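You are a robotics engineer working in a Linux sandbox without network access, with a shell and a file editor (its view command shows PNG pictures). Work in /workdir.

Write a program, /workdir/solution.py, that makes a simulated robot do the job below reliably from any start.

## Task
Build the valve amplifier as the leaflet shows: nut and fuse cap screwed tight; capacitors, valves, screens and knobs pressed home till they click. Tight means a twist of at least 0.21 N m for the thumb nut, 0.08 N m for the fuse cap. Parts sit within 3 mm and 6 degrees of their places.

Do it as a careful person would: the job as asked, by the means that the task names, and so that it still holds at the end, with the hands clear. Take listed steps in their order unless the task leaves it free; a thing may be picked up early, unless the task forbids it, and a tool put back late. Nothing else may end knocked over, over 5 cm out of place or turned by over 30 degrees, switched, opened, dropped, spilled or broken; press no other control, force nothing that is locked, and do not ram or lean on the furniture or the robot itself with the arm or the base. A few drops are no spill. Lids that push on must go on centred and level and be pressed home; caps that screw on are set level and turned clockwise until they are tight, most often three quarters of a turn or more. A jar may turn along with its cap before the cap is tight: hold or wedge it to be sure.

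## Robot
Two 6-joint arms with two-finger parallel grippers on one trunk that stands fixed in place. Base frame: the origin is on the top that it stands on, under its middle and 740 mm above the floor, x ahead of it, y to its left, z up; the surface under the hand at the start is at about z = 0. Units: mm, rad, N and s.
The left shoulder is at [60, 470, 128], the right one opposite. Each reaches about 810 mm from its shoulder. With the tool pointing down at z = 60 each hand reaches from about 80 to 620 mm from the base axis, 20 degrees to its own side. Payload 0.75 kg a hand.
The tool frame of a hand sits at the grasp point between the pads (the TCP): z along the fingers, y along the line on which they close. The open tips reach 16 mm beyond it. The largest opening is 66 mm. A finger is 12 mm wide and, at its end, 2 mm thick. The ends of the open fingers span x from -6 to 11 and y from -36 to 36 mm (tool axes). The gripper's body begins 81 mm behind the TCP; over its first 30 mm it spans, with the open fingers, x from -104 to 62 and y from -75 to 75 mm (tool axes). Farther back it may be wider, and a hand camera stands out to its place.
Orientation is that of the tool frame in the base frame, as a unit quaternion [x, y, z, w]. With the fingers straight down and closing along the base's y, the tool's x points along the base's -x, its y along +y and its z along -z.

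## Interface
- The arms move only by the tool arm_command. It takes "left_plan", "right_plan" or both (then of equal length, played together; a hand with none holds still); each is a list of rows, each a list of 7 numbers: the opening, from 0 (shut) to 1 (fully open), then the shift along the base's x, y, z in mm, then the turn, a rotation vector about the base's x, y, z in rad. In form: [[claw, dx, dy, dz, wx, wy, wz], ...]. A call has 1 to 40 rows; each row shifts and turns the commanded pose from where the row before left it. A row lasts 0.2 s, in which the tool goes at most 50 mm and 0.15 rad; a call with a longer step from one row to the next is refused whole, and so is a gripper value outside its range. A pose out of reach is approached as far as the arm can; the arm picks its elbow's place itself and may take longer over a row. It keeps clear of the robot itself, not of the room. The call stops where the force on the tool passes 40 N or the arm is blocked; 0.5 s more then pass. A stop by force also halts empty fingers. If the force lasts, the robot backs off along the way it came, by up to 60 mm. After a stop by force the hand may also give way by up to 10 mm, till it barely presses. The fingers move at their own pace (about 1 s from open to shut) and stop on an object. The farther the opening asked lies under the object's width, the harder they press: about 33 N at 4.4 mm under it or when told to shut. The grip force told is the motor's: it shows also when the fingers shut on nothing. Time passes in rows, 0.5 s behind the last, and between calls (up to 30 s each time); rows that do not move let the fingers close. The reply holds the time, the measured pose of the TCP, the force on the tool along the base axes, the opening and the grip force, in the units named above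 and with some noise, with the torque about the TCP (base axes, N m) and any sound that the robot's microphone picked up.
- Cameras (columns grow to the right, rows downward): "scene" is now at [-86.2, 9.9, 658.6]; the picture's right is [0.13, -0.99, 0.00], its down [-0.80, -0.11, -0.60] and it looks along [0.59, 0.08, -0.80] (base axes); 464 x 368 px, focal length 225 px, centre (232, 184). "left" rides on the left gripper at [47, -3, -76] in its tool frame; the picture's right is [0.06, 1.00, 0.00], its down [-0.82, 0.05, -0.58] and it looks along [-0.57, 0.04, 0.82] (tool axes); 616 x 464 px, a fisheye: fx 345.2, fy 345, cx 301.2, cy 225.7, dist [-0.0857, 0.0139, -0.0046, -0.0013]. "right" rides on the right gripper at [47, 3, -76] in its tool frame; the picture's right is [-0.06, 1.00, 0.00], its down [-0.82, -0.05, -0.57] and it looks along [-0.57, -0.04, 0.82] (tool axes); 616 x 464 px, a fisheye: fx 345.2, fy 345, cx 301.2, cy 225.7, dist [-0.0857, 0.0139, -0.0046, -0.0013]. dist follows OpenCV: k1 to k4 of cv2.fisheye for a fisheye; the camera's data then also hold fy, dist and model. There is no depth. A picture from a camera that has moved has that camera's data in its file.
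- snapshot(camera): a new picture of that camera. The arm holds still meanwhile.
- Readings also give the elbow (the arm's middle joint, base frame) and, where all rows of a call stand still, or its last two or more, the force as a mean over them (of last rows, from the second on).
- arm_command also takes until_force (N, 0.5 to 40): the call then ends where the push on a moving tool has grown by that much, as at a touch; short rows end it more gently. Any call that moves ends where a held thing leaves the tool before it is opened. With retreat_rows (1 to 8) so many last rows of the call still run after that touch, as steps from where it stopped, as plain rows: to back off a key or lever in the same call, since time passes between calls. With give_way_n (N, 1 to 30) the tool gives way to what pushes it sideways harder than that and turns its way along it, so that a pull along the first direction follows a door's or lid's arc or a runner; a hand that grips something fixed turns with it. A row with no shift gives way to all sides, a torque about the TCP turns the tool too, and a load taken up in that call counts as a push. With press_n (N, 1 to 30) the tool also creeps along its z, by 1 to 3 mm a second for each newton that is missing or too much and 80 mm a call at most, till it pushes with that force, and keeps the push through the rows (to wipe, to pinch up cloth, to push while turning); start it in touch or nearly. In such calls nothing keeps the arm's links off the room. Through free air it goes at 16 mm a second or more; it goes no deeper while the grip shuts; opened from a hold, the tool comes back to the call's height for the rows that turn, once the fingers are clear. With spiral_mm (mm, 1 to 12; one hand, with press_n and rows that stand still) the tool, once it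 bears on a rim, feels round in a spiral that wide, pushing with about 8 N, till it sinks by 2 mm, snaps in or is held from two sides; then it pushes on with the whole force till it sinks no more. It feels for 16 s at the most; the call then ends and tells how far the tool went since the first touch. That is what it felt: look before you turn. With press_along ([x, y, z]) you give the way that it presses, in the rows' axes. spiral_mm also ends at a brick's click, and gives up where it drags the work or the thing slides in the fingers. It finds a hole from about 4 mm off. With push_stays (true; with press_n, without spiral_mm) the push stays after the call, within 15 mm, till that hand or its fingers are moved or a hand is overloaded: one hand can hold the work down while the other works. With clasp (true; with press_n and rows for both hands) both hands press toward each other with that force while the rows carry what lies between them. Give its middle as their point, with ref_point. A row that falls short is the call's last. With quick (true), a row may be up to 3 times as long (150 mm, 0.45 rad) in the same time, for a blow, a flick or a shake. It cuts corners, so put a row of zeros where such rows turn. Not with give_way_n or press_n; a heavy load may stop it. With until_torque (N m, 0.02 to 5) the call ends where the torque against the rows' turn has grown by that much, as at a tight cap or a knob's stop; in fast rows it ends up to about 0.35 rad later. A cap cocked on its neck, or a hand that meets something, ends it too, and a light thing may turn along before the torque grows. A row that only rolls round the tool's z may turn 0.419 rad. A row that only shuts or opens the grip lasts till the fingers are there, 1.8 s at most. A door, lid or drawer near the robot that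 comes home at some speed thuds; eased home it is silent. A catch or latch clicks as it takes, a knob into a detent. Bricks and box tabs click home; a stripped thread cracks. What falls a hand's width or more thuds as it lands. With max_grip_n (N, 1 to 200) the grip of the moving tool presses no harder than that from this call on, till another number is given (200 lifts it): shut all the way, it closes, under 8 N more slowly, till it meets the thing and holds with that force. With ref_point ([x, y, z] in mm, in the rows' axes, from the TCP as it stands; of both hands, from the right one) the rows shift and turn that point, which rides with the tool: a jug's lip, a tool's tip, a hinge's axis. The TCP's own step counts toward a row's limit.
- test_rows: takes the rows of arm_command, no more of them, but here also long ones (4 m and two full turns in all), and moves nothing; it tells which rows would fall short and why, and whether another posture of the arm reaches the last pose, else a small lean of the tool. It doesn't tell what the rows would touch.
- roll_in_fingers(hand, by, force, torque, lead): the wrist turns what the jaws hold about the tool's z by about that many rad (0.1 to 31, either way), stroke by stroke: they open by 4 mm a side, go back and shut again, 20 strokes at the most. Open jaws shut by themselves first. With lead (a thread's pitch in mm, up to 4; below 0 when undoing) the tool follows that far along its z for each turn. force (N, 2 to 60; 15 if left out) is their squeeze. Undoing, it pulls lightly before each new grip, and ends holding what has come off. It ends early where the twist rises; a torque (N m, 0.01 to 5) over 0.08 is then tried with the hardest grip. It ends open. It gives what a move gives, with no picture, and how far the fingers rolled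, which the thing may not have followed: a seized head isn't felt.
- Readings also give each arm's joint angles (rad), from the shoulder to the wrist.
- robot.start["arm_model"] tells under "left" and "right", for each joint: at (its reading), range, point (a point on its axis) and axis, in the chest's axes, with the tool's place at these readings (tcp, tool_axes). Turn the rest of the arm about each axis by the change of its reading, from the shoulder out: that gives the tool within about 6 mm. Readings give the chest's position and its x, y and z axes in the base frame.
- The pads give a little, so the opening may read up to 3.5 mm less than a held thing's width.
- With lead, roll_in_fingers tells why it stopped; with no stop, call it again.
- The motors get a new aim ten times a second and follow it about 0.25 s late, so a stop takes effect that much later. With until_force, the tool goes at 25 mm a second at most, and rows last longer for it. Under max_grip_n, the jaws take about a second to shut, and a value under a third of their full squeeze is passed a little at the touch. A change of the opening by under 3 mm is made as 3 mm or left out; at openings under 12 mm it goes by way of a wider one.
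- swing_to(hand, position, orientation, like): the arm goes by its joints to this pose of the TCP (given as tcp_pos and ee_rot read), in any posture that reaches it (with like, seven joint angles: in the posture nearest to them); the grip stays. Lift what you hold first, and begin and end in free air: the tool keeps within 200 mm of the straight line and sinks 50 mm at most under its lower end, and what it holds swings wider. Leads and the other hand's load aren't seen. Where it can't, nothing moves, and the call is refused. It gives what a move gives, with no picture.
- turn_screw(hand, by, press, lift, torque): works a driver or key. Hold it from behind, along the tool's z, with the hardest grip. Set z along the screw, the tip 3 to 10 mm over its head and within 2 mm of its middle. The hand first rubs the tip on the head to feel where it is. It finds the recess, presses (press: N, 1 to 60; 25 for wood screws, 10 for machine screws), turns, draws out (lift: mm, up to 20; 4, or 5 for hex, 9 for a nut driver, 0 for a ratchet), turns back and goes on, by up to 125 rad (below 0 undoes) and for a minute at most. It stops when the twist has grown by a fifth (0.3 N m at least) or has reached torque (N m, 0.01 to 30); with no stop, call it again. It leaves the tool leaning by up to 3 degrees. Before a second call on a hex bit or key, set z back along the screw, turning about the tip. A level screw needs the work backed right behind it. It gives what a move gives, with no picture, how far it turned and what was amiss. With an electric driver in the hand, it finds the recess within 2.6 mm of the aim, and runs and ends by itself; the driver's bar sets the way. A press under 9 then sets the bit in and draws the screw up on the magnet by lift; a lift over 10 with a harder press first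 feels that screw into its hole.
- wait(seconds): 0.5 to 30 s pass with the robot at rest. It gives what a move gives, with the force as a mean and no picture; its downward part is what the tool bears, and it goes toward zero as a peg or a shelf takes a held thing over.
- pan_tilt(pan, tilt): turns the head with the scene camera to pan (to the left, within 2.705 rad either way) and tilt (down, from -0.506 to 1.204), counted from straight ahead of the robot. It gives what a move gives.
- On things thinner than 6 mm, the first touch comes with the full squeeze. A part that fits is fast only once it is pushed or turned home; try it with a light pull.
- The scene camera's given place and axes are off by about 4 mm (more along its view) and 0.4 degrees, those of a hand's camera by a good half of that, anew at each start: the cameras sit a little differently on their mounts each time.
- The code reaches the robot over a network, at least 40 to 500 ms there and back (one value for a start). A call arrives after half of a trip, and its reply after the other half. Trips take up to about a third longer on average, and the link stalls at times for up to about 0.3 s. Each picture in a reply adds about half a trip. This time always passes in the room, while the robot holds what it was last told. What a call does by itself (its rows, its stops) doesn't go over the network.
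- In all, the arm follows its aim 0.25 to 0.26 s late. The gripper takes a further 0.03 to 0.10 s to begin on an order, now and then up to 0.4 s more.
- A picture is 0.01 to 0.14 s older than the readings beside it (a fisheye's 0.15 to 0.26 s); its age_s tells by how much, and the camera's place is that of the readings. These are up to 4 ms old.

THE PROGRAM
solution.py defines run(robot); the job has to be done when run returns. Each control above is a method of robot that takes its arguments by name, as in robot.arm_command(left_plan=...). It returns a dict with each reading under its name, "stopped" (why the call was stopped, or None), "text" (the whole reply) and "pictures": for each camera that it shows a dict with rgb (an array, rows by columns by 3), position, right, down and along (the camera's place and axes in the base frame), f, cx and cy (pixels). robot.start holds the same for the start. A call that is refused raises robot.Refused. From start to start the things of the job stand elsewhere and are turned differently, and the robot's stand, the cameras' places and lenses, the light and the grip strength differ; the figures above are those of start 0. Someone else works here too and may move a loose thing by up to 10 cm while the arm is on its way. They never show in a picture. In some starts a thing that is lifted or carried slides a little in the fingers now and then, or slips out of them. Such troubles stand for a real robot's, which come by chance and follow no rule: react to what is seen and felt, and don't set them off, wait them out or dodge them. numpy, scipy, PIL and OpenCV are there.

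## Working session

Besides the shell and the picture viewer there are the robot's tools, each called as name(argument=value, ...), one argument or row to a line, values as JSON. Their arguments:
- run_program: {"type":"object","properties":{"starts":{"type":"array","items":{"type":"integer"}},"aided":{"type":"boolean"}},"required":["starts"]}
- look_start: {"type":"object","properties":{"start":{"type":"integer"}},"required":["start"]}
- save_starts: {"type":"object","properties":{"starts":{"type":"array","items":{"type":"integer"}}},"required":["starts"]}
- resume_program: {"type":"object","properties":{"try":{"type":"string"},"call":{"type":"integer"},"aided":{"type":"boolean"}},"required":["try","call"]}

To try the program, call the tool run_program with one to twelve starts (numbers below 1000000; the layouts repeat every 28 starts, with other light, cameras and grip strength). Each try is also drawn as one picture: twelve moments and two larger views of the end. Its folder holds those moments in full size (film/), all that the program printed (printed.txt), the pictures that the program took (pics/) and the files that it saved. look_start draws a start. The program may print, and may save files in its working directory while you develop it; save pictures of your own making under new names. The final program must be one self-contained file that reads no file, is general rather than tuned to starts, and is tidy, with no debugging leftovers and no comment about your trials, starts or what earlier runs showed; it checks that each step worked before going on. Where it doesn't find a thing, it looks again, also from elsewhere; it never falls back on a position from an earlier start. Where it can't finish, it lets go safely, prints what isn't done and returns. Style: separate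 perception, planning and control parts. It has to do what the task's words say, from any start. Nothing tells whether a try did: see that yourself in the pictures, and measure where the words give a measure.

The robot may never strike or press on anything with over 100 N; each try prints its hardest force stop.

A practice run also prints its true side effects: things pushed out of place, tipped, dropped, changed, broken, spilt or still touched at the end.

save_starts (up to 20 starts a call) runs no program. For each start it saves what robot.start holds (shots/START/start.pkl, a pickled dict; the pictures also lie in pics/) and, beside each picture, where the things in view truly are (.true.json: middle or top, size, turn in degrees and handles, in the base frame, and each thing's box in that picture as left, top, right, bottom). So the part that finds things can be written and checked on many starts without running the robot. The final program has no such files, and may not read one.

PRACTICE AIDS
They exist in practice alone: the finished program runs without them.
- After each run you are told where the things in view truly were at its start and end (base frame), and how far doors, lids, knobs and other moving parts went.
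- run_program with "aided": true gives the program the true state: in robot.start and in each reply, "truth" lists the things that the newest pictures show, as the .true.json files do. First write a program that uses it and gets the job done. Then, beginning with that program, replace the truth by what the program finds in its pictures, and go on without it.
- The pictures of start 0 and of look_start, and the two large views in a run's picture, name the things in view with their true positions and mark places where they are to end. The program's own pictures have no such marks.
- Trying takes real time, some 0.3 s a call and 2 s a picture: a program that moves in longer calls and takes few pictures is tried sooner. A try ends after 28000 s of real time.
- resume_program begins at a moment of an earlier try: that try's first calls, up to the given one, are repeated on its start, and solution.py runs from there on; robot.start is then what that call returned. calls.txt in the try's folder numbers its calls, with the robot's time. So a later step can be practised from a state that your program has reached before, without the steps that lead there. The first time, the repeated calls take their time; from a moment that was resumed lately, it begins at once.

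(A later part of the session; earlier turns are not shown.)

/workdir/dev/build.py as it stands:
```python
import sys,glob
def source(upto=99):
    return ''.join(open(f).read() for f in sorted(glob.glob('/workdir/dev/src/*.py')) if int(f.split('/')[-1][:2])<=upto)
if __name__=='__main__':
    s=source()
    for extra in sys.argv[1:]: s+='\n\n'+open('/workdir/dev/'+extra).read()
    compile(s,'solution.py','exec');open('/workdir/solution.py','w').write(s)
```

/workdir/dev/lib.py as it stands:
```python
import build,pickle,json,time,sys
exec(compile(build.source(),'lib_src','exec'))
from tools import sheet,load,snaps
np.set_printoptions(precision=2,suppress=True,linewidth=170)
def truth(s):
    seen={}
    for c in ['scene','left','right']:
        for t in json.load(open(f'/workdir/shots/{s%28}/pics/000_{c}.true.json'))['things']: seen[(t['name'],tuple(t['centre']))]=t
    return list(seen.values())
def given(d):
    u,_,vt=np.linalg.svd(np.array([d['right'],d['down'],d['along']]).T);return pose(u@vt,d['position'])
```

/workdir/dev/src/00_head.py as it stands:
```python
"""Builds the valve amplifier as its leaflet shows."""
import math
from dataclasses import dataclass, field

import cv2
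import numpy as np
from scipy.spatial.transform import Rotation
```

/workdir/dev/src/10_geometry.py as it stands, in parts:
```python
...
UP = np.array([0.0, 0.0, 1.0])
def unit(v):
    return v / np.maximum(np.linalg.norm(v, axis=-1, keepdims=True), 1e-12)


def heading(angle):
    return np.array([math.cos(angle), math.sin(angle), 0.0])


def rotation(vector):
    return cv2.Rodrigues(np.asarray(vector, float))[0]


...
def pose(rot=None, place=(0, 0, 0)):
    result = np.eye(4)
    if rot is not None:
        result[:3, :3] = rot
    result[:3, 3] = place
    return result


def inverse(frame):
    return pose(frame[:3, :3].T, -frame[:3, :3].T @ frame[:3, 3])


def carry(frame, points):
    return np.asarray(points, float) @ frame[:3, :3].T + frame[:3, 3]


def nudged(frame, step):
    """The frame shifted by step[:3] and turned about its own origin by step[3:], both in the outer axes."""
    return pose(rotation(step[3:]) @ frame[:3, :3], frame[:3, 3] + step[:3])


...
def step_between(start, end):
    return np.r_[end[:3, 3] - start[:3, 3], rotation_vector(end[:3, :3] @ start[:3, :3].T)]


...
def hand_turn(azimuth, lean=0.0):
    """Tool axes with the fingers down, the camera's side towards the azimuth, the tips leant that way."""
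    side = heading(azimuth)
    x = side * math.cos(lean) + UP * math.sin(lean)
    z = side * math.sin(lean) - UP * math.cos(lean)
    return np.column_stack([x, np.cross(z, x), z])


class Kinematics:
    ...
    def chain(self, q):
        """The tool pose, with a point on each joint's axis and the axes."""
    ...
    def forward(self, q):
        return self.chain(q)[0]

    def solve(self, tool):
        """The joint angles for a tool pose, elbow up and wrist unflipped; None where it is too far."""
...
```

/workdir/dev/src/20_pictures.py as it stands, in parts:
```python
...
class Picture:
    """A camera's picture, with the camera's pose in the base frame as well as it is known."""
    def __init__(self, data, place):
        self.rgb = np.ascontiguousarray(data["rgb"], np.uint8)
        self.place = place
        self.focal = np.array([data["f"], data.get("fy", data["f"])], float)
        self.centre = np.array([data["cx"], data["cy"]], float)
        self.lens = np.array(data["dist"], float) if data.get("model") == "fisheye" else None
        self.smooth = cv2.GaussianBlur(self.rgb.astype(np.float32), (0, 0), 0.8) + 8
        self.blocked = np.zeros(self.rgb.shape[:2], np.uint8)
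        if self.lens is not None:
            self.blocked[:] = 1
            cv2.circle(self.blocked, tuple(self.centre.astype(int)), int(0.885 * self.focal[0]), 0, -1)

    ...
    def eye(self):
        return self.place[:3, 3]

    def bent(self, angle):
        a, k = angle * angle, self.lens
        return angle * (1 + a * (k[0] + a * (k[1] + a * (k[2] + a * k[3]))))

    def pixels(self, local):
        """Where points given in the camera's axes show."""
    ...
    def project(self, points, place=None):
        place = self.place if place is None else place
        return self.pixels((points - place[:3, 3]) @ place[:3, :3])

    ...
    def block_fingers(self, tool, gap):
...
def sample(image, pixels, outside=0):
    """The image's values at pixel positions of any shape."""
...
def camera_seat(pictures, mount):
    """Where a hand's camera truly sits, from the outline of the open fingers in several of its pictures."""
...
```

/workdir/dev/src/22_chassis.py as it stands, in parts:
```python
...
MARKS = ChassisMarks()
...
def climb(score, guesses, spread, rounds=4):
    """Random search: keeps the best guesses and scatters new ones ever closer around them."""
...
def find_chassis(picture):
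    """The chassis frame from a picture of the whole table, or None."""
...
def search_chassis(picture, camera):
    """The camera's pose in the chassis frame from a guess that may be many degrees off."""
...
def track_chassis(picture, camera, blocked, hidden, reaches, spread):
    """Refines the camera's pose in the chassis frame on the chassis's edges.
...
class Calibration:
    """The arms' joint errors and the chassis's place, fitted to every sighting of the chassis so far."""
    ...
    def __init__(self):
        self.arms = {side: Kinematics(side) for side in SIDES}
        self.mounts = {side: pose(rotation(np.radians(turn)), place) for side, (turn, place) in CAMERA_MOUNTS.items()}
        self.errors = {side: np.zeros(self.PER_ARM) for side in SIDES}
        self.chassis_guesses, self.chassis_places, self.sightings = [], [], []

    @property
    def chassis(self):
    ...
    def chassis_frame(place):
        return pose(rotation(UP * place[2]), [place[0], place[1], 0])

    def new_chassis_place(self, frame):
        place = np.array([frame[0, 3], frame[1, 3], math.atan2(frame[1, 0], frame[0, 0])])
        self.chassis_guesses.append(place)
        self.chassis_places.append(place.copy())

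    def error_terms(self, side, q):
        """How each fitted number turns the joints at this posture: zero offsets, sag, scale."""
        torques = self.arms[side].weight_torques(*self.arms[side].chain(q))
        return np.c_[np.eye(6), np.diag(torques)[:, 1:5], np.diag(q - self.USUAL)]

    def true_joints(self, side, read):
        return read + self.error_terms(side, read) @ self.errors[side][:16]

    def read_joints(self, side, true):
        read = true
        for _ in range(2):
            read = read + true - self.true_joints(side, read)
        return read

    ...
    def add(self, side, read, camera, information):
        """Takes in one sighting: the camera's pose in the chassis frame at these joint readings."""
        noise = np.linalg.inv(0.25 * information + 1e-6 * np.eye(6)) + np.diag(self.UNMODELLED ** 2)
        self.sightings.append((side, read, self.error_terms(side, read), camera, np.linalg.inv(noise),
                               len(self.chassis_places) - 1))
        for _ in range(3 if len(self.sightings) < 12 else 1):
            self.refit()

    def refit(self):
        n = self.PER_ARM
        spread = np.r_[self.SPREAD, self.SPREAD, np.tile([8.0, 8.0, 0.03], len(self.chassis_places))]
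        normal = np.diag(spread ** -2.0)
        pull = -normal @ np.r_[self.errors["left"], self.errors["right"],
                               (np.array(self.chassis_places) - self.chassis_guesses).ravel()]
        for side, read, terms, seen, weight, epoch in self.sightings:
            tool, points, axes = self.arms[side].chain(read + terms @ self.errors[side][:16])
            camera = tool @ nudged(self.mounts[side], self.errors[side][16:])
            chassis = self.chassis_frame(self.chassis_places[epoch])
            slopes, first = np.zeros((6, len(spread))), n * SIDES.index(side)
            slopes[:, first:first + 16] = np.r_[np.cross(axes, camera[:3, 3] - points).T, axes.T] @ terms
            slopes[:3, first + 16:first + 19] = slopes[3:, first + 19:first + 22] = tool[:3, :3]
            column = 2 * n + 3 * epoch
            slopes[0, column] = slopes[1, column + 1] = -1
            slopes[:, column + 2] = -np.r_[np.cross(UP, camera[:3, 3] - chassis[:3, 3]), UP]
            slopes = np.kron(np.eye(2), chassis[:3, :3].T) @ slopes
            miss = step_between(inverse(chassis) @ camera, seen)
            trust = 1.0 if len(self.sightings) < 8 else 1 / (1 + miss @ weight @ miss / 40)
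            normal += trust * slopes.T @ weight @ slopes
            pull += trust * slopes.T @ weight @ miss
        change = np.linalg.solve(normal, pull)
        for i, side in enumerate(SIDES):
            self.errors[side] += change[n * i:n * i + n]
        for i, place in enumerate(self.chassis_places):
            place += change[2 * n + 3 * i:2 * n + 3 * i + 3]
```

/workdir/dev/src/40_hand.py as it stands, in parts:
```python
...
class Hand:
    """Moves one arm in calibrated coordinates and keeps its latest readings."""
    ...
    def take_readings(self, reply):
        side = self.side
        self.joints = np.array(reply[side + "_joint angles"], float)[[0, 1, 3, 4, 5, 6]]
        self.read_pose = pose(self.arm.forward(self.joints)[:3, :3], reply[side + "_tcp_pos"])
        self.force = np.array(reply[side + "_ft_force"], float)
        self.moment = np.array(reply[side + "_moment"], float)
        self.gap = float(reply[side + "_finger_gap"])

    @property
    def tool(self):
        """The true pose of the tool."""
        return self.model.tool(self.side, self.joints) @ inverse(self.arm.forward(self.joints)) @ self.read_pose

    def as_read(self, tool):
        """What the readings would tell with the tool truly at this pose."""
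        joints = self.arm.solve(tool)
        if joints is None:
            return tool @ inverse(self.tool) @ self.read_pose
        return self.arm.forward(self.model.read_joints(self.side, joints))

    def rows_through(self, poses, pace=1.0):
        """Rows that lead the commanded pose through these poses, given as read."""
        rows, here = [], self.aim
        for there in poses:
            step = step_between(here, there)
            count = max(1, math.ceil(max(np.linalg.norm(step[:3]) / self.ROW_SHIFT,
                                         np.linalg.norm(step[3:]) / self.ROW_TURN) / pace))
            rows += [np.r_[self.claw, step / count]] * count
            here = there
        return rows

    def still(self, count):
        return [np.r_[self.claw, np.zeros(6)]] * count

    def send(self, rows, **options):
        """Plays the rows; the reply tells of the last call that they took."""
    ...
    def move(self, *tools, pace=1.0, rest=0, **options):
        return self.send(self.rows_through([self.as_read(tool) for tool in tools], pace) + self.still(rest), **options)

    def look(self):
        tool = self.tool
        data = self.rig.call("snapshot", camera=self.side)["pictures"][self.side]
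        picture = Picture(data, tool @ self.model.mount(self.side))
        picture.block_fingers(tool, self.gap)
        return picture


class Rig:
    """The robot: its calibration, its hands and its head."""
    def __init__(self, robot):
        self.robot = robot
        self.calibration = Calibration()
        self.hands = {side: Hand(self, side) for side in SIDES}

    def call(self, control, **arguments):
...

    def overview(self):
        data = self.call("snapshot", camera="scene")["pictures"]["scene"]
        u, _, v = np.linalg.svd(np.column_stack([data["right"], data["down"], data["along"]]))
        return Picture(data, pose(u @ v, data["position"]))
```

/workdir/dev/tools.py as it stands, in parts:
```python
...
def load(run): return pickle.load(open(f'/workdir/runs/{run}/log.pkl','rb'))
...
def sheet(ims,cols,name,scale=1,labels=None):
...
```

```bash
cd /workdir/dev
cat > src/05_kit.py <<'E'


# =====================================================================================================
# The kit and the hands (mm). The chassis frame has x from V1 to V6, y towards the back, z up from the table.
# =====================================================================================================

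DECK = 40.0
DECK_HALF = (160.0, 100.0)
RIM = 9.0
BOLT, BOLT_TOP, PAD_RADIUS = (-108.0, 60.0), 92.0, 30.5
FUSE_HOLDER, HOLDER_TOP = (117.5, 62.0), 58.0
VALVE_RINGS = {"V1": (-134.0, -6.0, 12.0, 14.9), "V2": (-80.0, -6.0, 9.4, 12.0), "V3": (-28.0, -6.0, 9.4, 12.0),
               "V4": (24.0, -6.0, 9.4, 12.0), "V5": (79.0, -6.0, 13.9, 16.9), "V6": (135.0, -6.0, 13.9, 16.9)}
CLIP_RINGS = {"C1": (-20.0, 62.0, 16.5), "C2": (45.0, 62.0, 16.5)}
DIALS, DIAL_RADIUS, SHAFT_TOP = {"GAIN": (-70.0, -66.0), "TONE": (0.0, -66.0), "LEVEL": (70.0, -66.0)}, 17.0, 52.0
LEAFLET_SIZE, LEAFLET_LEAN = (420.0, 300.0), math.radians(30)

SIDES = ("left", "right")
MAX_GAP = 66.0
CAMERA_MOUNTS = {"left": ((-28.10, -26.45, 83.60), (47.0, -2.8, -75.75)),
                 "right": ((-26.88, -28.53, 90.17), (47.0, 2.8, -75.75))}
E
cat > src/24_table.py <<'E'


# =====================================================================================================
# Perception: the leaflet and the bare table
# =====================================================================================================

def find_leaflet(picture, chassis):
    """The frame of the leaflet's lower edge (x towards its back), which stands behind the chassis."""
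    width, height = LEAFLET_SIZE
    across, up = np.linspace(-width / 2, width / 2, 30), np.linspace(0, height, 20)
    border = np.array([(y, h, 0, s) for y in across for h, s in ((0, -1), (height, 1))]
                      + [(s * width / 2, h, s, 0) for h in up for s in (-1, 1)])
    flat = np.r_[border[:, :2] - 5 * border[:, 2:], border[:, :2] + 7 * border[:, 2:]]
    points = np.c_[flat[:, 1] * math.sin(LEAFLET_LEAN), flat[:, 0], flat[:, 1] * math.cos(LEAFLET_LEAN)]
    white = np.log(cv2.dilate(picture.smooth.min(-1), np.ones((2, 2))))

    def score(guesses):
        turned = points @ Rotation.from_rotvec(-guesses[:, 2:] * UP).as_matrix()
        sides = sample(white, picture.project(turned + np.c_[guesses[:, :2], np.zeros(len(guesses))][:, None]))
        return np.clip(sides[:, :len(border)] - sides[:, len(border):], -0.3, 0.3).sum(1)

    middle = np.array([530.0, chassis[1, 3], 0.0])
    guesses = middle + np.random.default_rng(0).uniform(-1, 1, (8000, 3)) * [130, 220, 0.2]
    (x, y, yaw), _ = climb(score, guesses, np.array([8, 12, 0.03]))
    return pose(rotation(UP * yaw), [x, y, 0])
E
cat > src/30_room.py <<'E'


# =====================================================================================================
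# Planning: clearance, paths and views
# =====================================================================================================

FINGER_BALLS = np.array([(x, y, z, r) for xs, y, z, r in (
    ((0.3, 7.0), 1.3, 14.4, 1.5), ((-1.0, 7.0), 2.6, 8.0, 2.6), ((-3.0, 7.5), 4.3, 0.0, 4.0), ((-5.0, 8.0), 6.8, -10.0, 6.0),
    ((-7.0, 8.0), 10.5, -24.0, 8.5), ((-10.0, 9.0), 15.0, -40.0, 12.0), ((-15.0, 15.0), 18.0, -60.0, 15.0)) for x in xs])
BODY_BALLS = np.array([(x, y, -91.0, 19.0) for x in (-14, 9) for y in (-60, -30, 0, 30, 60)]
                      + [(50, 0, -83, 13), (33, 0, -86, 10), (-86, -10, -117, 26), (-86, 10, -117, 26), (-50, 0, -120, 22),
                         (-5, 0, -125, 35), (-5, 0, -170, 40), (0, 0, -205, 42)])
NO_BALLS = np.zeros((0, 4))


def hand_balls(gap, load=NO_BALLS):
    """Balls (centre, radius) in the tool frame that fill the hand and what it holds."""
    finger = FINGER_BALLS + [0, gap / 2, 0, 0]
    return np.r_[finger, finger * [1, -1, 1, 1], BODY_BALLS, load]


def corner_distance(sideways, lengthways):
    """The signed distance from a prism, given those from its outline and from its ends."""
    return np.hypot(np.maximum(sideways, 0), np.maximum(lengthways, 0)) + np.minimum(np.maximum(sideways, lengthways), 0)


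class Room:
    """What the arms have to keep clear of."""

    CELL = 5.0
    CORNER = np.array([-100.0, -900.0])
    CLUTTER_HEIGHT = 95.0
    ROBOT_POSTS = [(0, 0, 58, 700), (60, 470, 105, 25), (60, 470, 70, 150), (60, -470, 105, 25), (60, -470, 70, 150)]

    def __init__(self, calibration, leaflet):
        self.calibration, self.leaflet = calibration, leaflet
        self.parts = []
        steps = np.meshgrid(np.arange(180), np.arange(380), [0], indexing="ij")
        self.cells = np.stack(steps, -1)[:, :, 0] * self.CELL + np.r_[self.CORNER, 0]
        self.to_clutter = np.full(self.cells.shape[:2], -50.0, np.float32)

    def cylinders(self, without=None):
        """Rows of middle, axis, radius and half height for the robot's posts, the chassis's fittings and the parts."""
        fittings = ([(*BOLT, 3, BOLT_TOP), (*FUSE_HOLDER, 7, HOLDER_TOP)] + [(*at, 3, SHAFT_TOP) for at in DIALS.values()]
                    + [(x, y, r + 1, DECK + RIM) for x, y, *_, r in (*VALVE_RINGS.values(), *CLIP_RINGS.values())])
        rows = [(x, y, top / 2, *UP, r, top / 2) for x, y, r, top in self.ROBOT_POSTS]
        rows += [(*carry(self.calibration.chassis, [x, y, top / 2]), *UP, r, top / 2) for x, y, r, top in fittings]
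        rows += [row for part in self.parts if part is not without for row in part.cylinders()]
        return np.array(rows)

    def from_furniture(self, points):
        """Distances from the chassis's box and the leaflet's wedge."""
        box = np.abs(carry(inverse(self.calibration.chassis), points)) - [*DECK_HALF, DECK]
        x, y, z = np.moveaxis(carry(inverse(self.leaflet), points), -1, 0)
        face = np.maximum(z * math.sin(LEAFLET_LEAN) - x * math.cos(LEAFLET_LEAN), z - LEAFLET_SIZE[1] * math.cos(LEAFLET_LEAN))
        return np.minimum(corner_distance(corner_distance(box[..., 0], box[..., 1]), box[..., 2]),
                          corner_distance(np.abs(y) - LEAFLET_SIZE[0] / 2, face))

    def from_clutter(self, points):
        sideways = sample(self.to_clutter, ((points[..., :2] - self.CORNER) / self.CELL)[..., ::-1], -50)
        return corner_distance(sideways, points[..., 2] - self.CLUTTER_HEIGHT)

    def distances(self, points, cylinders):
        """How far points lie from the nearest thing that stands on the table."""
        flat = points.reshape(-1, 3)
        middles, axes = cylinders[:, :3], cylinders[:, 3:6]
        along = flat @ axes.T - (middles * axes).sum(1)
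        squared = (flat ** 2).sum(1)[:, None] - 2 * flat @ middles.T + (middles ** 2).sum(1) - along ** 2
        near = corner_distance(np.sqrt(np.maximum(squared, 0)) - cylinders[:, 6], np.abs(along) - cylinders[:, 7]).min(1)
        return np.minimum(np.minimum(near, self.from_furniture(flat)), self.from_clutter(flat)).reshape(points.shape[:-1])

    def clearances(self, tools, balls, cylinders):
        """For each tool pose and each ball, its clearance from things and its height over the table."""
        centres = balls[:, :3] @ np.swapaxes(tools[..., :3, :3], -1, -2) + tools[..., None, :3, 3]
        return self.distances(centres, cylinders) - balls[:, 3], centres[..., 2] - balls[:, 3]

    def least_clearance(self, tools, balls, cylinders):
        return np.minimum(*self.clearances(tools, balls, cylinders)).min(-1)

    def hidden(self, eye, points):
        """Which points the chassis or the leaflet hide from an eye."""
        steps = unit(eye - points)[..., None, :] * np.array([8, 20, 35, 50, 80, 130])[:, None]
        return (self.from_furniture(points[..., None, :] + steps) < 0).any(-1)


def posture(arm, tool):
    """Joint angles for a tool pose that leave some room to every limit and to a straight wrist or elbow; else None."""
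    q = arm.solve(tool)
    if q is None or (q < arm.LOW + 0.17).any() or (q > arm.HIGH - [0.17, 0.1, 0.1, 0.17, 0.12, 0.17]).any():
        return None
    wrist = tool[:3, 3] - arm.HAND * tool[:3, 2] - arm.shoulder
    return q if q[4] > 0.35 and q[2] > 0.5 and math.hypot(wrist[0], wrist[1]) > 110 else None


def travel_time(start, end):
    """Roughly how many seconds a move between two postures takes."""
    change = np.abs(end - start)
    return np.maximum(2.0 * change[..., :3].max(-1), 1.4 * change[..., 3:].max(-1))


def transit(room, arm, start, end, balls, without=None, margin=22.0):
    """Postures that lead from one to another, with the arm raised no more than needed to keep clear on the way."""
    share = np.linspace(0, 1, 5 + int(6 * travel_time(start, end)))
    cylinders, best = room.cylinders(without), None
    for lift, ramp in [(0.0, 1)] + [(lift, ramp) for lift in (0.08, 0.16, 0.25, 0.35, 0.5, 0.7) for ramp in (0.3, 0.1)]:
        hump = np.sin(np.clip(np.minimum(share, 1 - share) / ramp, 0, 1) * math.pi / 2)
        progress = np.clip(1.2 * share - 0.1, 0, 1) if ramp == 0.1 else share
        path = start + progress[:, None] * (end - start) + hump[:, None] * lift * np.array([0, -1, 0.3, 0, 0.4, 0])
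        path = np.clip(path, np.minimum(arm.LOW + 0.1, np.minimum(start, end)), np.maximum(arm.HIGH - 0.1, np.maximum(start, end)))
        tools = np.array([arm.forward(q) for q in path])
        clear = room.least_clearance(tools, balls, cylinders)
        from_ends = [np.linalg.norm(tools[:, :3, 3] - tools[i, :3, 3], axis=1) for i in (0, -1)]
        wanted = np.minimum(margin, np.minimum(clear[0] + 0.2 * from_ends[0], clear[-1] + 0.2 * from_ends[1]) - 2)
        lack = (wanted - clear).max()
        if best is None or lack < best[0] - 1:
            best = lack, path
        if lack <= 0:
            break
    return best[1][1:]


class ViewPlanner:
    """Picks the hand-camera views that tell most about the arms' errors or about the unseen table."""

    def __init__(self, room, side, template):
        self.room, self.side, self.template = room, side, template
        arm, mount = room.calibration.arms[side], room.calibration.mount(side)
        random = np.random.default_rng(0)
        views = []
        for _ in range(2500):
            out = random.uniform(-1.55, 0.5) * arm.sign
            lean = heading(random.uniform(0, 2 * math.pi)) * random.uniform(0, 0.85)
            tool = pose(rotation(lean) @ hand_turn(out + math.pi + random.uniform(-2.2, 2.2)),
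                        arm.shoulder * [1, 1, 0] + heading(out) * random.uniform(170, 640) + UP * random.uniform(160, 250))
            q = posture(arm, tool)
            if q is not None:
                views.append((q, tool))
        self.postures, tools = (np.array(column) for column in zip(*views))
        self.clear = room.least_clearance(tools, hand_balls(MAX_GAP), room.cylinders())
        self.cameras = tools @ mount
        self.unused = np.ones(len(tools), bool)

    def sight(self, points, farthest):
        """Which views see which points from near and steeply enough."""
        rays = points - self.cameras[:, None, :3, 3]
        distance = np.linalg.norm(rays, axis=-1)
        free = sample(self.template.margin, self.template.pixels(rays @ self.cameras[:, :3, :3]), 1) == 0
        return free & (distance < farthest) & (rays[..., 2] < -0.55 * distance)

    def choose(self, gains, now, least_clear):
        value = np.where(self.unused & (self.clear > least_clear), gains / (4 + travel_time(now, self.postures)), -1)
        index = value.argmax()
        self.unused[index] = False
        return (self.postures[index], gains[index]) if value[index] > 0 else (None, 0)

    def for_calibration(self, now):
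        model = self.room.calibration
        rings = MARKS.points[MARKS.kinds != MARKS.BORDER][::12]
        share = self.sight(carry(model.chassis, np.r_[rings, MARKS.points[MARKS.owners == "edge"][::5]]), 520).mean(1)
        if sum(sighting[0] == self.side for sighting in model.sightings) < 2:
            return self.choose(share ** 4 * (share > 0.2), now, 55)[0]
        gains = np.zeros(len(share))
        for i in np.flatnonzero(share > min(0.4, 0.6 * share.max())):
            gains[i] = model.worth(self.side, self.postures[i]) ** 2
        return self.choose(gains, now, 35)[0]

    def for_survey(self, points, now):
        """The next view of these table points, and how many of them it shows."""
        return self.choose(self.sight(points, 400).sum(1).astype(float), now, 35)
E
python3 - <<'E'
import re
p='/workdir/dev/src/22_chassis.py';s=open(p).read()
a=s.index('    def refit(self):')
s=s[:a]+'''    def camera_slopes(self, side, read, terms):
        """The camera's fitted pose, and how it shifts and turns with each of that arm's numbers."""
        tool, points, axes = self.arms[side].chain(read + terms @ self.errors[side][:16])
        camera = tool @ nudged(self.mounts[side], self.errors[side][16:])
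        joints = np.r_[np.cross(axes, camera[:3, 3] - points).T, axes.T] @ terms
        return camera, np.c_[joints, np.kron(np.eye(2), tool[:3, :3])]

    def worth(self, side, read):
        """How much a sighting at this posture would tell."""
        slopes = self.camera_slopes(side, read, self.error_terms(side, read))[1] / self.UNMODELLED[:, None]
        own = slice(self.PER_ARM * SIDES.index(side), self.PER_ARM * (SIDES.index(side) + 1))
        return np.linalg.slogdet(np.eye(6) + slopes @ self.covariance[own, own] @ slopes.T / 2)[1]

    def refit(self):
        n = self.PER_ARM
        spread = np.r_[self.SPREAD, self.SPREAD, np.tile([8.0, 8.0, 0.03], len(self.chassis_places))]
        normal = np.diag(spread ** -2.0)
        pull = -normal @ np.r_[self.errors["left"], self.errors["right"],
                               (np.array(self.chassis_places) - self.chassis_guesses).ravel()]
        for side, read, terms, seen, weight, epoch in self.sightings:
            slopes, first, column = np.zeros((6, len(spread))), n * SIDES.index(side), 2 * n + 3 * epoch
            camera, slopes[:, first:first + n] = self.camera_slopes(side, read, terms)
            chassis = self.chassis_frame(self.chassis_places[epoch])
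            slopes[0, column] = slopes[1, column + 1] = -1
            slopes[:, column + 2] = -np.r_[np.cross(UP, camera[:3, 3] - chassis[:3, 3]), UP]
            slopes = np.kron(np.eye(2), chassis[:3, :3].T) @ slopes
            miss = step_between(inverse(chassis) @ camera, seen)
            trust = 1.0 if len(self.sightings) < 8 else 1 / (1 + miss @ weight @ miss / 40)
            normal += trust * slopes.T @ weight @ slopes
            pull += trust * slopes.T @ weight @ miss
        self.covariance = np.linalg.inv(normal)
        change = self.covariance @ pull
        for i, side in enumerate(SIDES):
            self.errors[side] += change[n * i:n * i + n]
        for i, place in enumerate(self.chassis_places):
            place += change[2 * n + 3 * i:2 * n + 3 * i + 3]
'''
s=s.replace("        self.chassis_guesses, self.chassis_places, self.sightings = [], [], []\n","        self.chassis_guesses, self.chassis_places, self.sightings = [], [], []\n        self.covariance = None\n")
open(p,'w').write(s)
p='/workdir/dev/src/20_pictures.py';s=open(p).read()
s=s.replace('''    def bent(self, angle):''','''    @cached_property
    def margin(self):
        """The blocked pixels, with those near them and near the border."""
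        return cv2.dilate(self.blocked, np.ones((41, 41)), borderType=cv2.BORDER_CONSTANT, borderValue=1)

    def bent(self, angle):''')
open(p,'w').write(s)
p='/workdir/dev/src/00_head.py';s=open(p).read()
s=s.replace("from dataclasses import dataclass, field\n","from dataclasses import dataclass, field\nfrom functools import cached_property\n")
open(p,'w').write(s)
E
cat > t9.py <<'E'
from lib import *
ims=[]
for s in range(28):
    d=pickle.load(open(f'/workdir/shots/{s}/start.pkl','rb'))['pictures']['scene'];P=Picture(d,given(d))
    t=[t for t in truth(s) if 'chassis' in t['name']][0];Cc=pose(rotation(UP*math.radians(t['yaw'])),[*t['centre'][:2],0])
    Lf=find_leaflet(P,Cc);print(s,Lf[:2,3],round(math.degrees(math.atan2(Lf[1,0],Lf[0,0])),1),t['centre'][:2],t['yaw'],end=' | ')
    im=P.rgb.copy();cv2.polylines(im,[np.round(P.project(carry(Lf,[[0,210,0],[0,-210,0],[150,-210,260],[150,210,260]]))).astype(np.int32)],True,(255,0,0),1)
    ims.append(im[20:220,110:370])
sheet(ims,7,'a',1,list(range(28)))
E
OMP_NUM_THREADS=1 python3 t9.py
```

```text
0 [523.71  84.26] -1.5 [348.0, 50.0] -90.0 | 1 [528.95  82.4 ] 2.6 [320.0, 61.0] 10.0 | 2 [471.32  -3.79] 1.0 [296.0, 2.0] -83.0 | 3 [492.96   7.86] -1.8 [298.0, 0.0] -90.0 | 4 [537.26  38.24] 1.2 [348.0, 50.0] -90.0 | 5 [527.8   73.94] -0.3 [379.0, 64.0] -86.0 | 6 [535.18  60.33] 0.8 [346.0, 72.0] -89.0 | 7 [487.26  67.72] 2.5 [269.0, 96.0] -177.0 | 8 [514.09  18.36] 0.3 [348.0, 50.0] -90.0 | 9 [550.21  76.88] 1.4 [235.0, 74.0] 2.0 | 10 [519.47  49.92] -5.7 [291.0, 70.0] 2.0 | 11 [516.27  45.14] 2.0 [348.0, 50.0] -90.0 | 12 [522.77 111.25] 0.3 [200.0, 192.0] 2.0 | 13 [523.11  71.12] 4.5 [341.0, 41.0] -94.0 | 14 [517.22  78.67] -0.2 [348.0, 50.0] -90.0 | 15 [524.25  80.84] 1.7 [394.0, 44.0] -90.0 | 16 [526.45  52.34] 0.6 [348.0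, 50.0] -90.0 | 17 [529.21  38.31] -1.6 [389.0, 43.0] -91.0 | 18 [500.74   2.58] 1.1 [228.0, 67.0] 176.0 | 19 [540.67 197.52] -0.1 [195.0, 196.0] 0.0 | 20 [538.15  -2.75] 3.4 [348.0, 50.0] -90.0 | 21 [482.35 -19.94] 2.3 [297.0, -12.0] -89.0 | 22 [474.34 -32.8 ] -4.8 [298.0, 0.0] -90.0 | 23 [521.42  33.54] 4.1 [193.0, 60.0] 101.0 | 24 [485.87 102.8 ] -3.3 [226.0, 167.0] 7.0 | 25 [535.06 312.29] 0.2 [327.0, 293.0] 96.0 | 26 [489.26 -50.67] 2.4 [298.0, 0.0] -90.0 | 27 [529.6  129.57] -0.3 [303.0, 144.0] 176.0 | 
```

View /workdir/v/a.png

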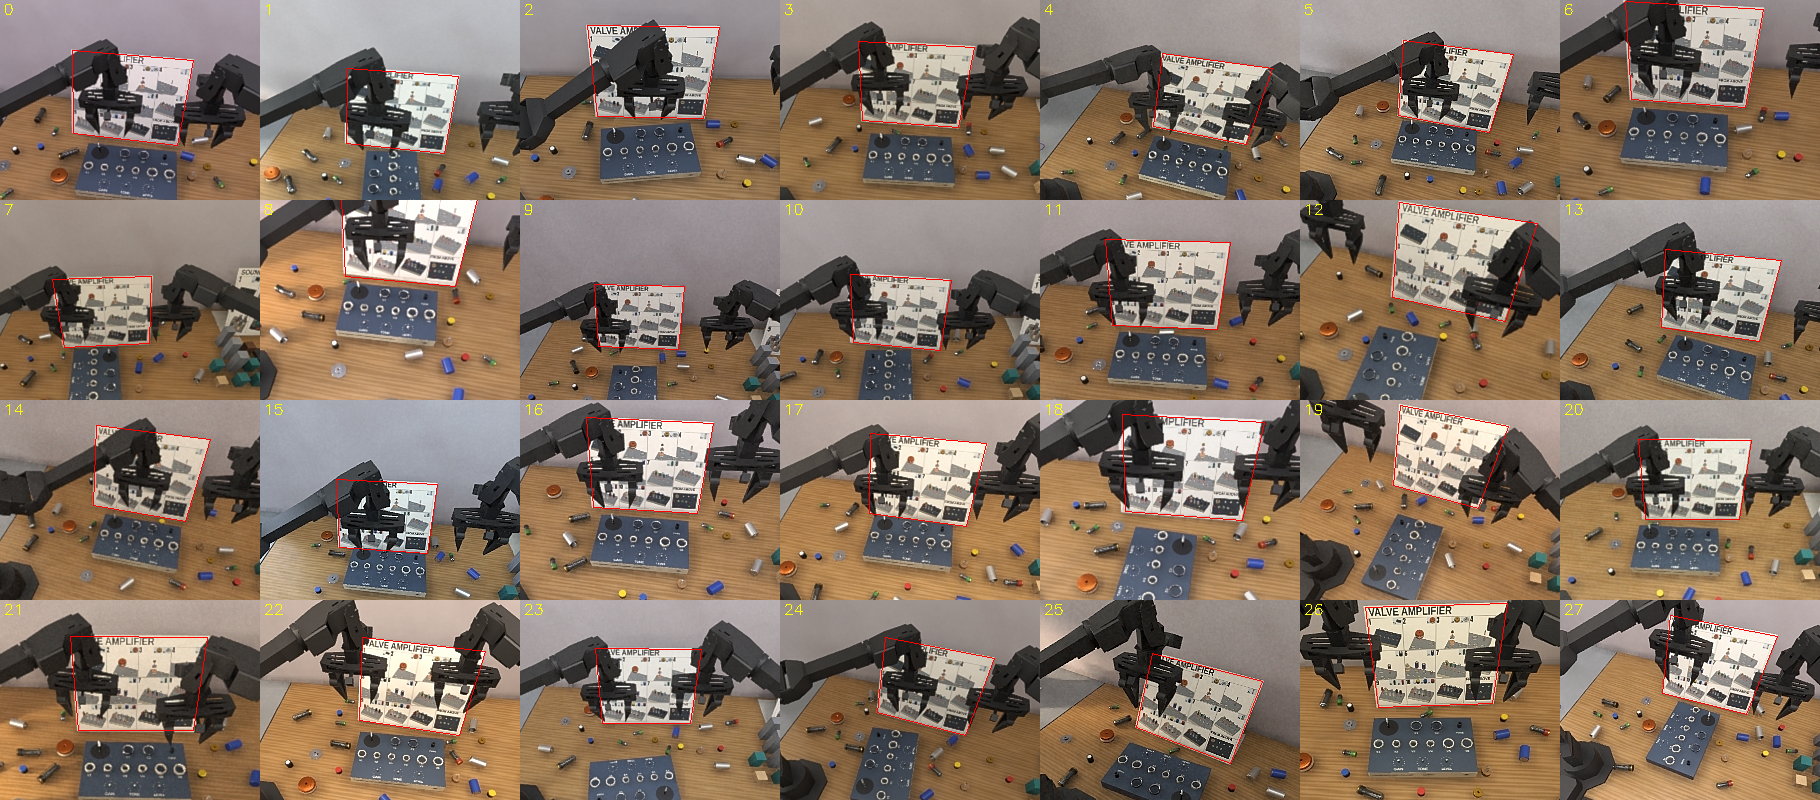

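```bash
cd /workdir/dev; python3 - <<'E'
p='/workdir/dev/src/30_room.py';s=open(p).read()
s=s.replace('''            q = posture(arm, tool)
            if q is not None:
                views.append((q, tool))''','''            q = posture(arm, tool)
            x, y, z = carry(inverse(room.leaflet), tool[:3, 3])
            if q is not None and abs(y) < 560 and x < z * math.tan(LEAFLET_LEAN) - 110:
                views.append((q, tool))''').replace("range(2500)","range(3500)")
s=s.replace('''    def for_survey(self, points, now):
        """The next view of these table points, and how many of them it shows."""
        return self.choose(self.sight(points, 400).sum(1).astype(float), now, 35)
''','''    def coverage(self, points):
        """Which views show which points of the table well."""
        sight = self.sight(points, 400)
        views, spots = np.nonzero(sight & (self.room.from_furniture(points) < 90))
        sight[views, spots] = ~self.room.hidden(self.cameras[views, :3, 3], points[spots])
        return sight
''')
s=s.replace('''        return (self.postures[index], gains[index]) if value[index] > 0 else (None, 0)
''','''        return index if value[index] > 0 else None
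''').replace("now, 55)[0]","now, 55)").replace("now, 35)[0]","now, 35)")
open(p,'w').write(s)
p='/workdir/dev/src/40_hand.py';s=open(p).read()
s=s.replace('''    def as_read(self, tool):''','''    @property
    def posture(self):
        return self.model.true_joints(self.side, self.joints)

    def as_read(self, tool):''')
s=s.replace('''    def look(self):
        tool = self.tool
        data = self.rig.call("snapshot", camera=self.side)["pictures"][self.side]
        picture = Picture(data, tool @ self.model.mount(self.side))
        picture.block_fingers(tool, self.gap)
        return picture
''','''    def travel(self, goal, *then, rest=0, load=NO_BALLS, without=None):
        """Goes to a posture on a clear path, then straight through further tool poses."""
        path = transit(self.rig.room, self.arm, self.posture, goal, hand_balls(self.gap, load), without)
        poses = [self.arm.forward(self.model.read_joints(self.side, q)) for q in path]
        return self.send(self.rows_through(poses + [self.as_read(tool) for tool in then]) + self.still(rest))

    @property
    def parking(self):
        return pose(hand_turn(math.pi), self.arm.shoulder + [220, 0, 130])

    def park(self):
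        if np.linalg.norm(self.tool[:3, 3] - self.parking[:3, 3]) > 40:
            self.travel(self.arm.solve(self.parking))

    def look(self):
        picture = Picture(self.rig.call("snapshot", camera=self.side)["pictures"][self.side], np.eye(4))
        picture.taken = self.side, self.joints, self.gap
        self.rig.place(picture)
        return picture
''')
s=s.replace('''    def rows_through(self, poses, pace=1.0):
        """Rows that lead the commanded pose through these poses, given as read."""
        rows, here = [], self.aim
        for there in poses:
            step = step_between(here, there)
            count = max(1, math.ceil(max(np.linalg.norm(step[:3]) / self.ROW_SHIFT,
                                         np.linalg.norm(step[3:]) / self.ROW_TURN) / pace))
            rows += [np.r_[self.claw, step / count]] * count
            here = there
        return rows
''','''    def rows_through(self, poses, pace=1.0):
        """Rows of even length that lead the commanded pose through these poses, given as read."""
        poses = [self.aim, *poses]
        steps = np.array([step_between(a, b) for a, b in zip(poses, poses[1:])])
        lengths = np.maximum(np.linalg.norm(steps[:, :3], axis=1) / self.ROW_SHIFT,
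                             np.linalg.norm(steps[:, 3:], axis=1) / self.ROW_TURN) / pace + 1e-9
        ends = np.cumsum(lengths)
        rows, here = [], self.aim
        for mark in np.linspace(0, ends[-1], math.ceil(ends[-1]) + 1)[1:]:
            i = min(np.searchsorted(ends, mark), len(steps) - 1)
            there = nudged(poses[i], steps[i] * (1 - (ends[i] - mark) / lengths[i]))
            rows.append(np.r_[self.claw, step_between(here, there)])
            here = there
        return rows
''')
s=s.replace('''    def overview(self):''','''    def place(self, picture):
        """Gives a hand camera's picture its pose by the present calibration."""
        side, joints, gap = picture.taken
        tool = self.calibration.tool(side, joints)
        picture.place = tool @ self.calibration.mount(side)
        picture.block_fingers(tool, gap)

    def overview(self):''')
s=s.replace("        self.calibration = Calibration()\n","        self.calibration = Calibration()\n        self.room = None\n")
s=s.replace('''        """The true pose of the tool."""
        return self.model.tool(self.side, self.joints) @ inverse(self.arm.forward(self.joints)) @ self.read_pose
''','''        """The true pose of the tool."""
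        return self.model.tool(self.side, self.joints)
''').replace('''        self.read_pose = pose(self.arm.forward(self.joints)[:3, :3], reply[side + "_tcp_pos"])
''','''        self.read_pose = self.arm.forward(self.joints)
''')
open(p,'w').write(s)
p='/workdir/dev/src/20_pictures.py';s=open(p).read()
s=s.replace("        self.place = place\n        self.focal","        self.place = place\n        self.taken = None\n        self.focal")
open(p,'w').write(s)
E
cat > dbg.py <<'E'
import pickle, time
LOG=[];_call=Rig.call;_look=Hand.look
QUIET=('_tcp_pos','_ee_rot','_ft_force','_moment','_finger_gap','_grasp_force','_joint angles','_elbow','chest ','head pan','joints allow','mean force','stops so far')
def call(self,control,**a):
    r=_call(self,control,**a)
    extra=[]
    if control!='snapshot':
        extra=[l for l in r['text'].split('\n') if l.strip() and not any(k in l for k in QUIET) and not l.startswith('t:')]
        if extra or r['stopped']: print('   [%d] %s'%(len(LOG)+1,control),r['stopped'] or '',' | '.join(extra))
    LOG.append(dict(kind=control,args=a,o={k:v for k,v in r.items() if k not in('pictures','text')},tool={h:x.tool for h,x in self.hands.items()},text=r['text'],tag=TAG[0]))
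    if control=='snapshot': LOG[-1]['data']=r['pictures'][a['camera']]
    return r
def look(self):
    p=_look(self);LOG[-1].update(place=p.place,side=self.side,gap=self.gap,joints=self.joints);return p
TAG=['']
Rig.call=call;Hand.look=look
np.set_printoptions(precision=2,suppress=True,linewidth=170)
def save(rig,**more): pickle.dump(dict(log=LOG,cal=rig.calibration.__dict__|{'arms':None},leaflet=rig.room.leaflet,**more),open('log.pkl','wb'))
E
cat > e2.py <<'E'
def sight_chassis(rig,P,rough):
    C=rig.calibration;side,joints,_=P.taken
    c=inverse(C.chassis)@P.place
    if rough: c=search_chassis(P,c)
    c,I,f=track_chassis(P,c,P.blocked,[],(8,5,3,2),np.array([10]*3+[.1]*3))
    e=step_between(inverse(C.chassis)@P.place,c)
    print(side,'%.2f'%f,e[:3].round(1),np.degrees(e[3:]).round(1))
    if f>0.6: C.add(side,joints,c,I)
    return f>0.6
def run(robot):
    rig=Rig(robot);C=rig.calibration
    for h in rig.hands.values(): h.move(h.parking)
    sc=rig.overview();C.new_chassis_place(find_chassis(sc));rig.room=room=Room(C,find_leaflet(sc,C.chassis))
    pts=room.cells[::4,::4].reshape(-1,3)+UP*10;loc=carry(inverse(room.leaflet),pts)
    pts=pts[(pts[:,0]>30)&(pts[:,0]<670)&(np.abs(loc[:,1])<540)&(room.from_furniture(pts)>12)]
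    pts=pts[np.all([np.hypot(pts[:,0]-x,pts[:,1]-y)>r for x,y,r,_ in room.ROBOT_POSTS],0)]
    unseen=np.ones(len(pts),bool)
    for h in rig.hands.values():
        tpl=Picture(robot.start['pictures'][h.side],np.eye(4));tpl.taken=h.side,h.joints,h.gap;rig.place(tpl)
        t=time.time();V=ViewPlanner(room,h.side,tpl);cover=V.coverage(pts);print('plan',len(V.postures),time.time()-t);pics=[]
        TAG[0]='cal'
        for k in range(6):
            i=V.for_calibration(h.posture)
            if i is None: print('no view');break
            h.travel(V.postures[i],rest=3);P=h.look();sight_chassis(rig,P,k<3);pics.append(P)
            if k>1: unseen&=~cover[i]
        TAG[0]='survey'
        own=(pts[:,1]-C.chassis[1,3]>-40) if h.side=='left' else pts[:,0]>0
        for k in range(10):
            g=cover[:,unseen&own].sum(1)*1.
            i=V.choose(g*(g>=6),h.posture,35)
            if i is None: break
            h.travel(V.postures[i],rest=3);P=h.look();print(g[i],end=' ');sight_chassis(rig,P,False);pics.append(P);unseen&=~cover[i]
        h.park()
        for P in pics: P.place=np.eye(4)
        m=camera_seat(pics,C.mounts[h.side]);print('seat',step_between(C.mounts[h.side],m));C.mounts[h.side]=m
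        for _ in range(3): C.refit()
    print('unseen',unseen.sum(),len(pts),'t',LOG[-1]['o']['t'])
    save(rig,unseen=pts[unseen])
    print('\n'*30)
E
python3 build.py dbg.py e2.py
```

```text
(no output)
```

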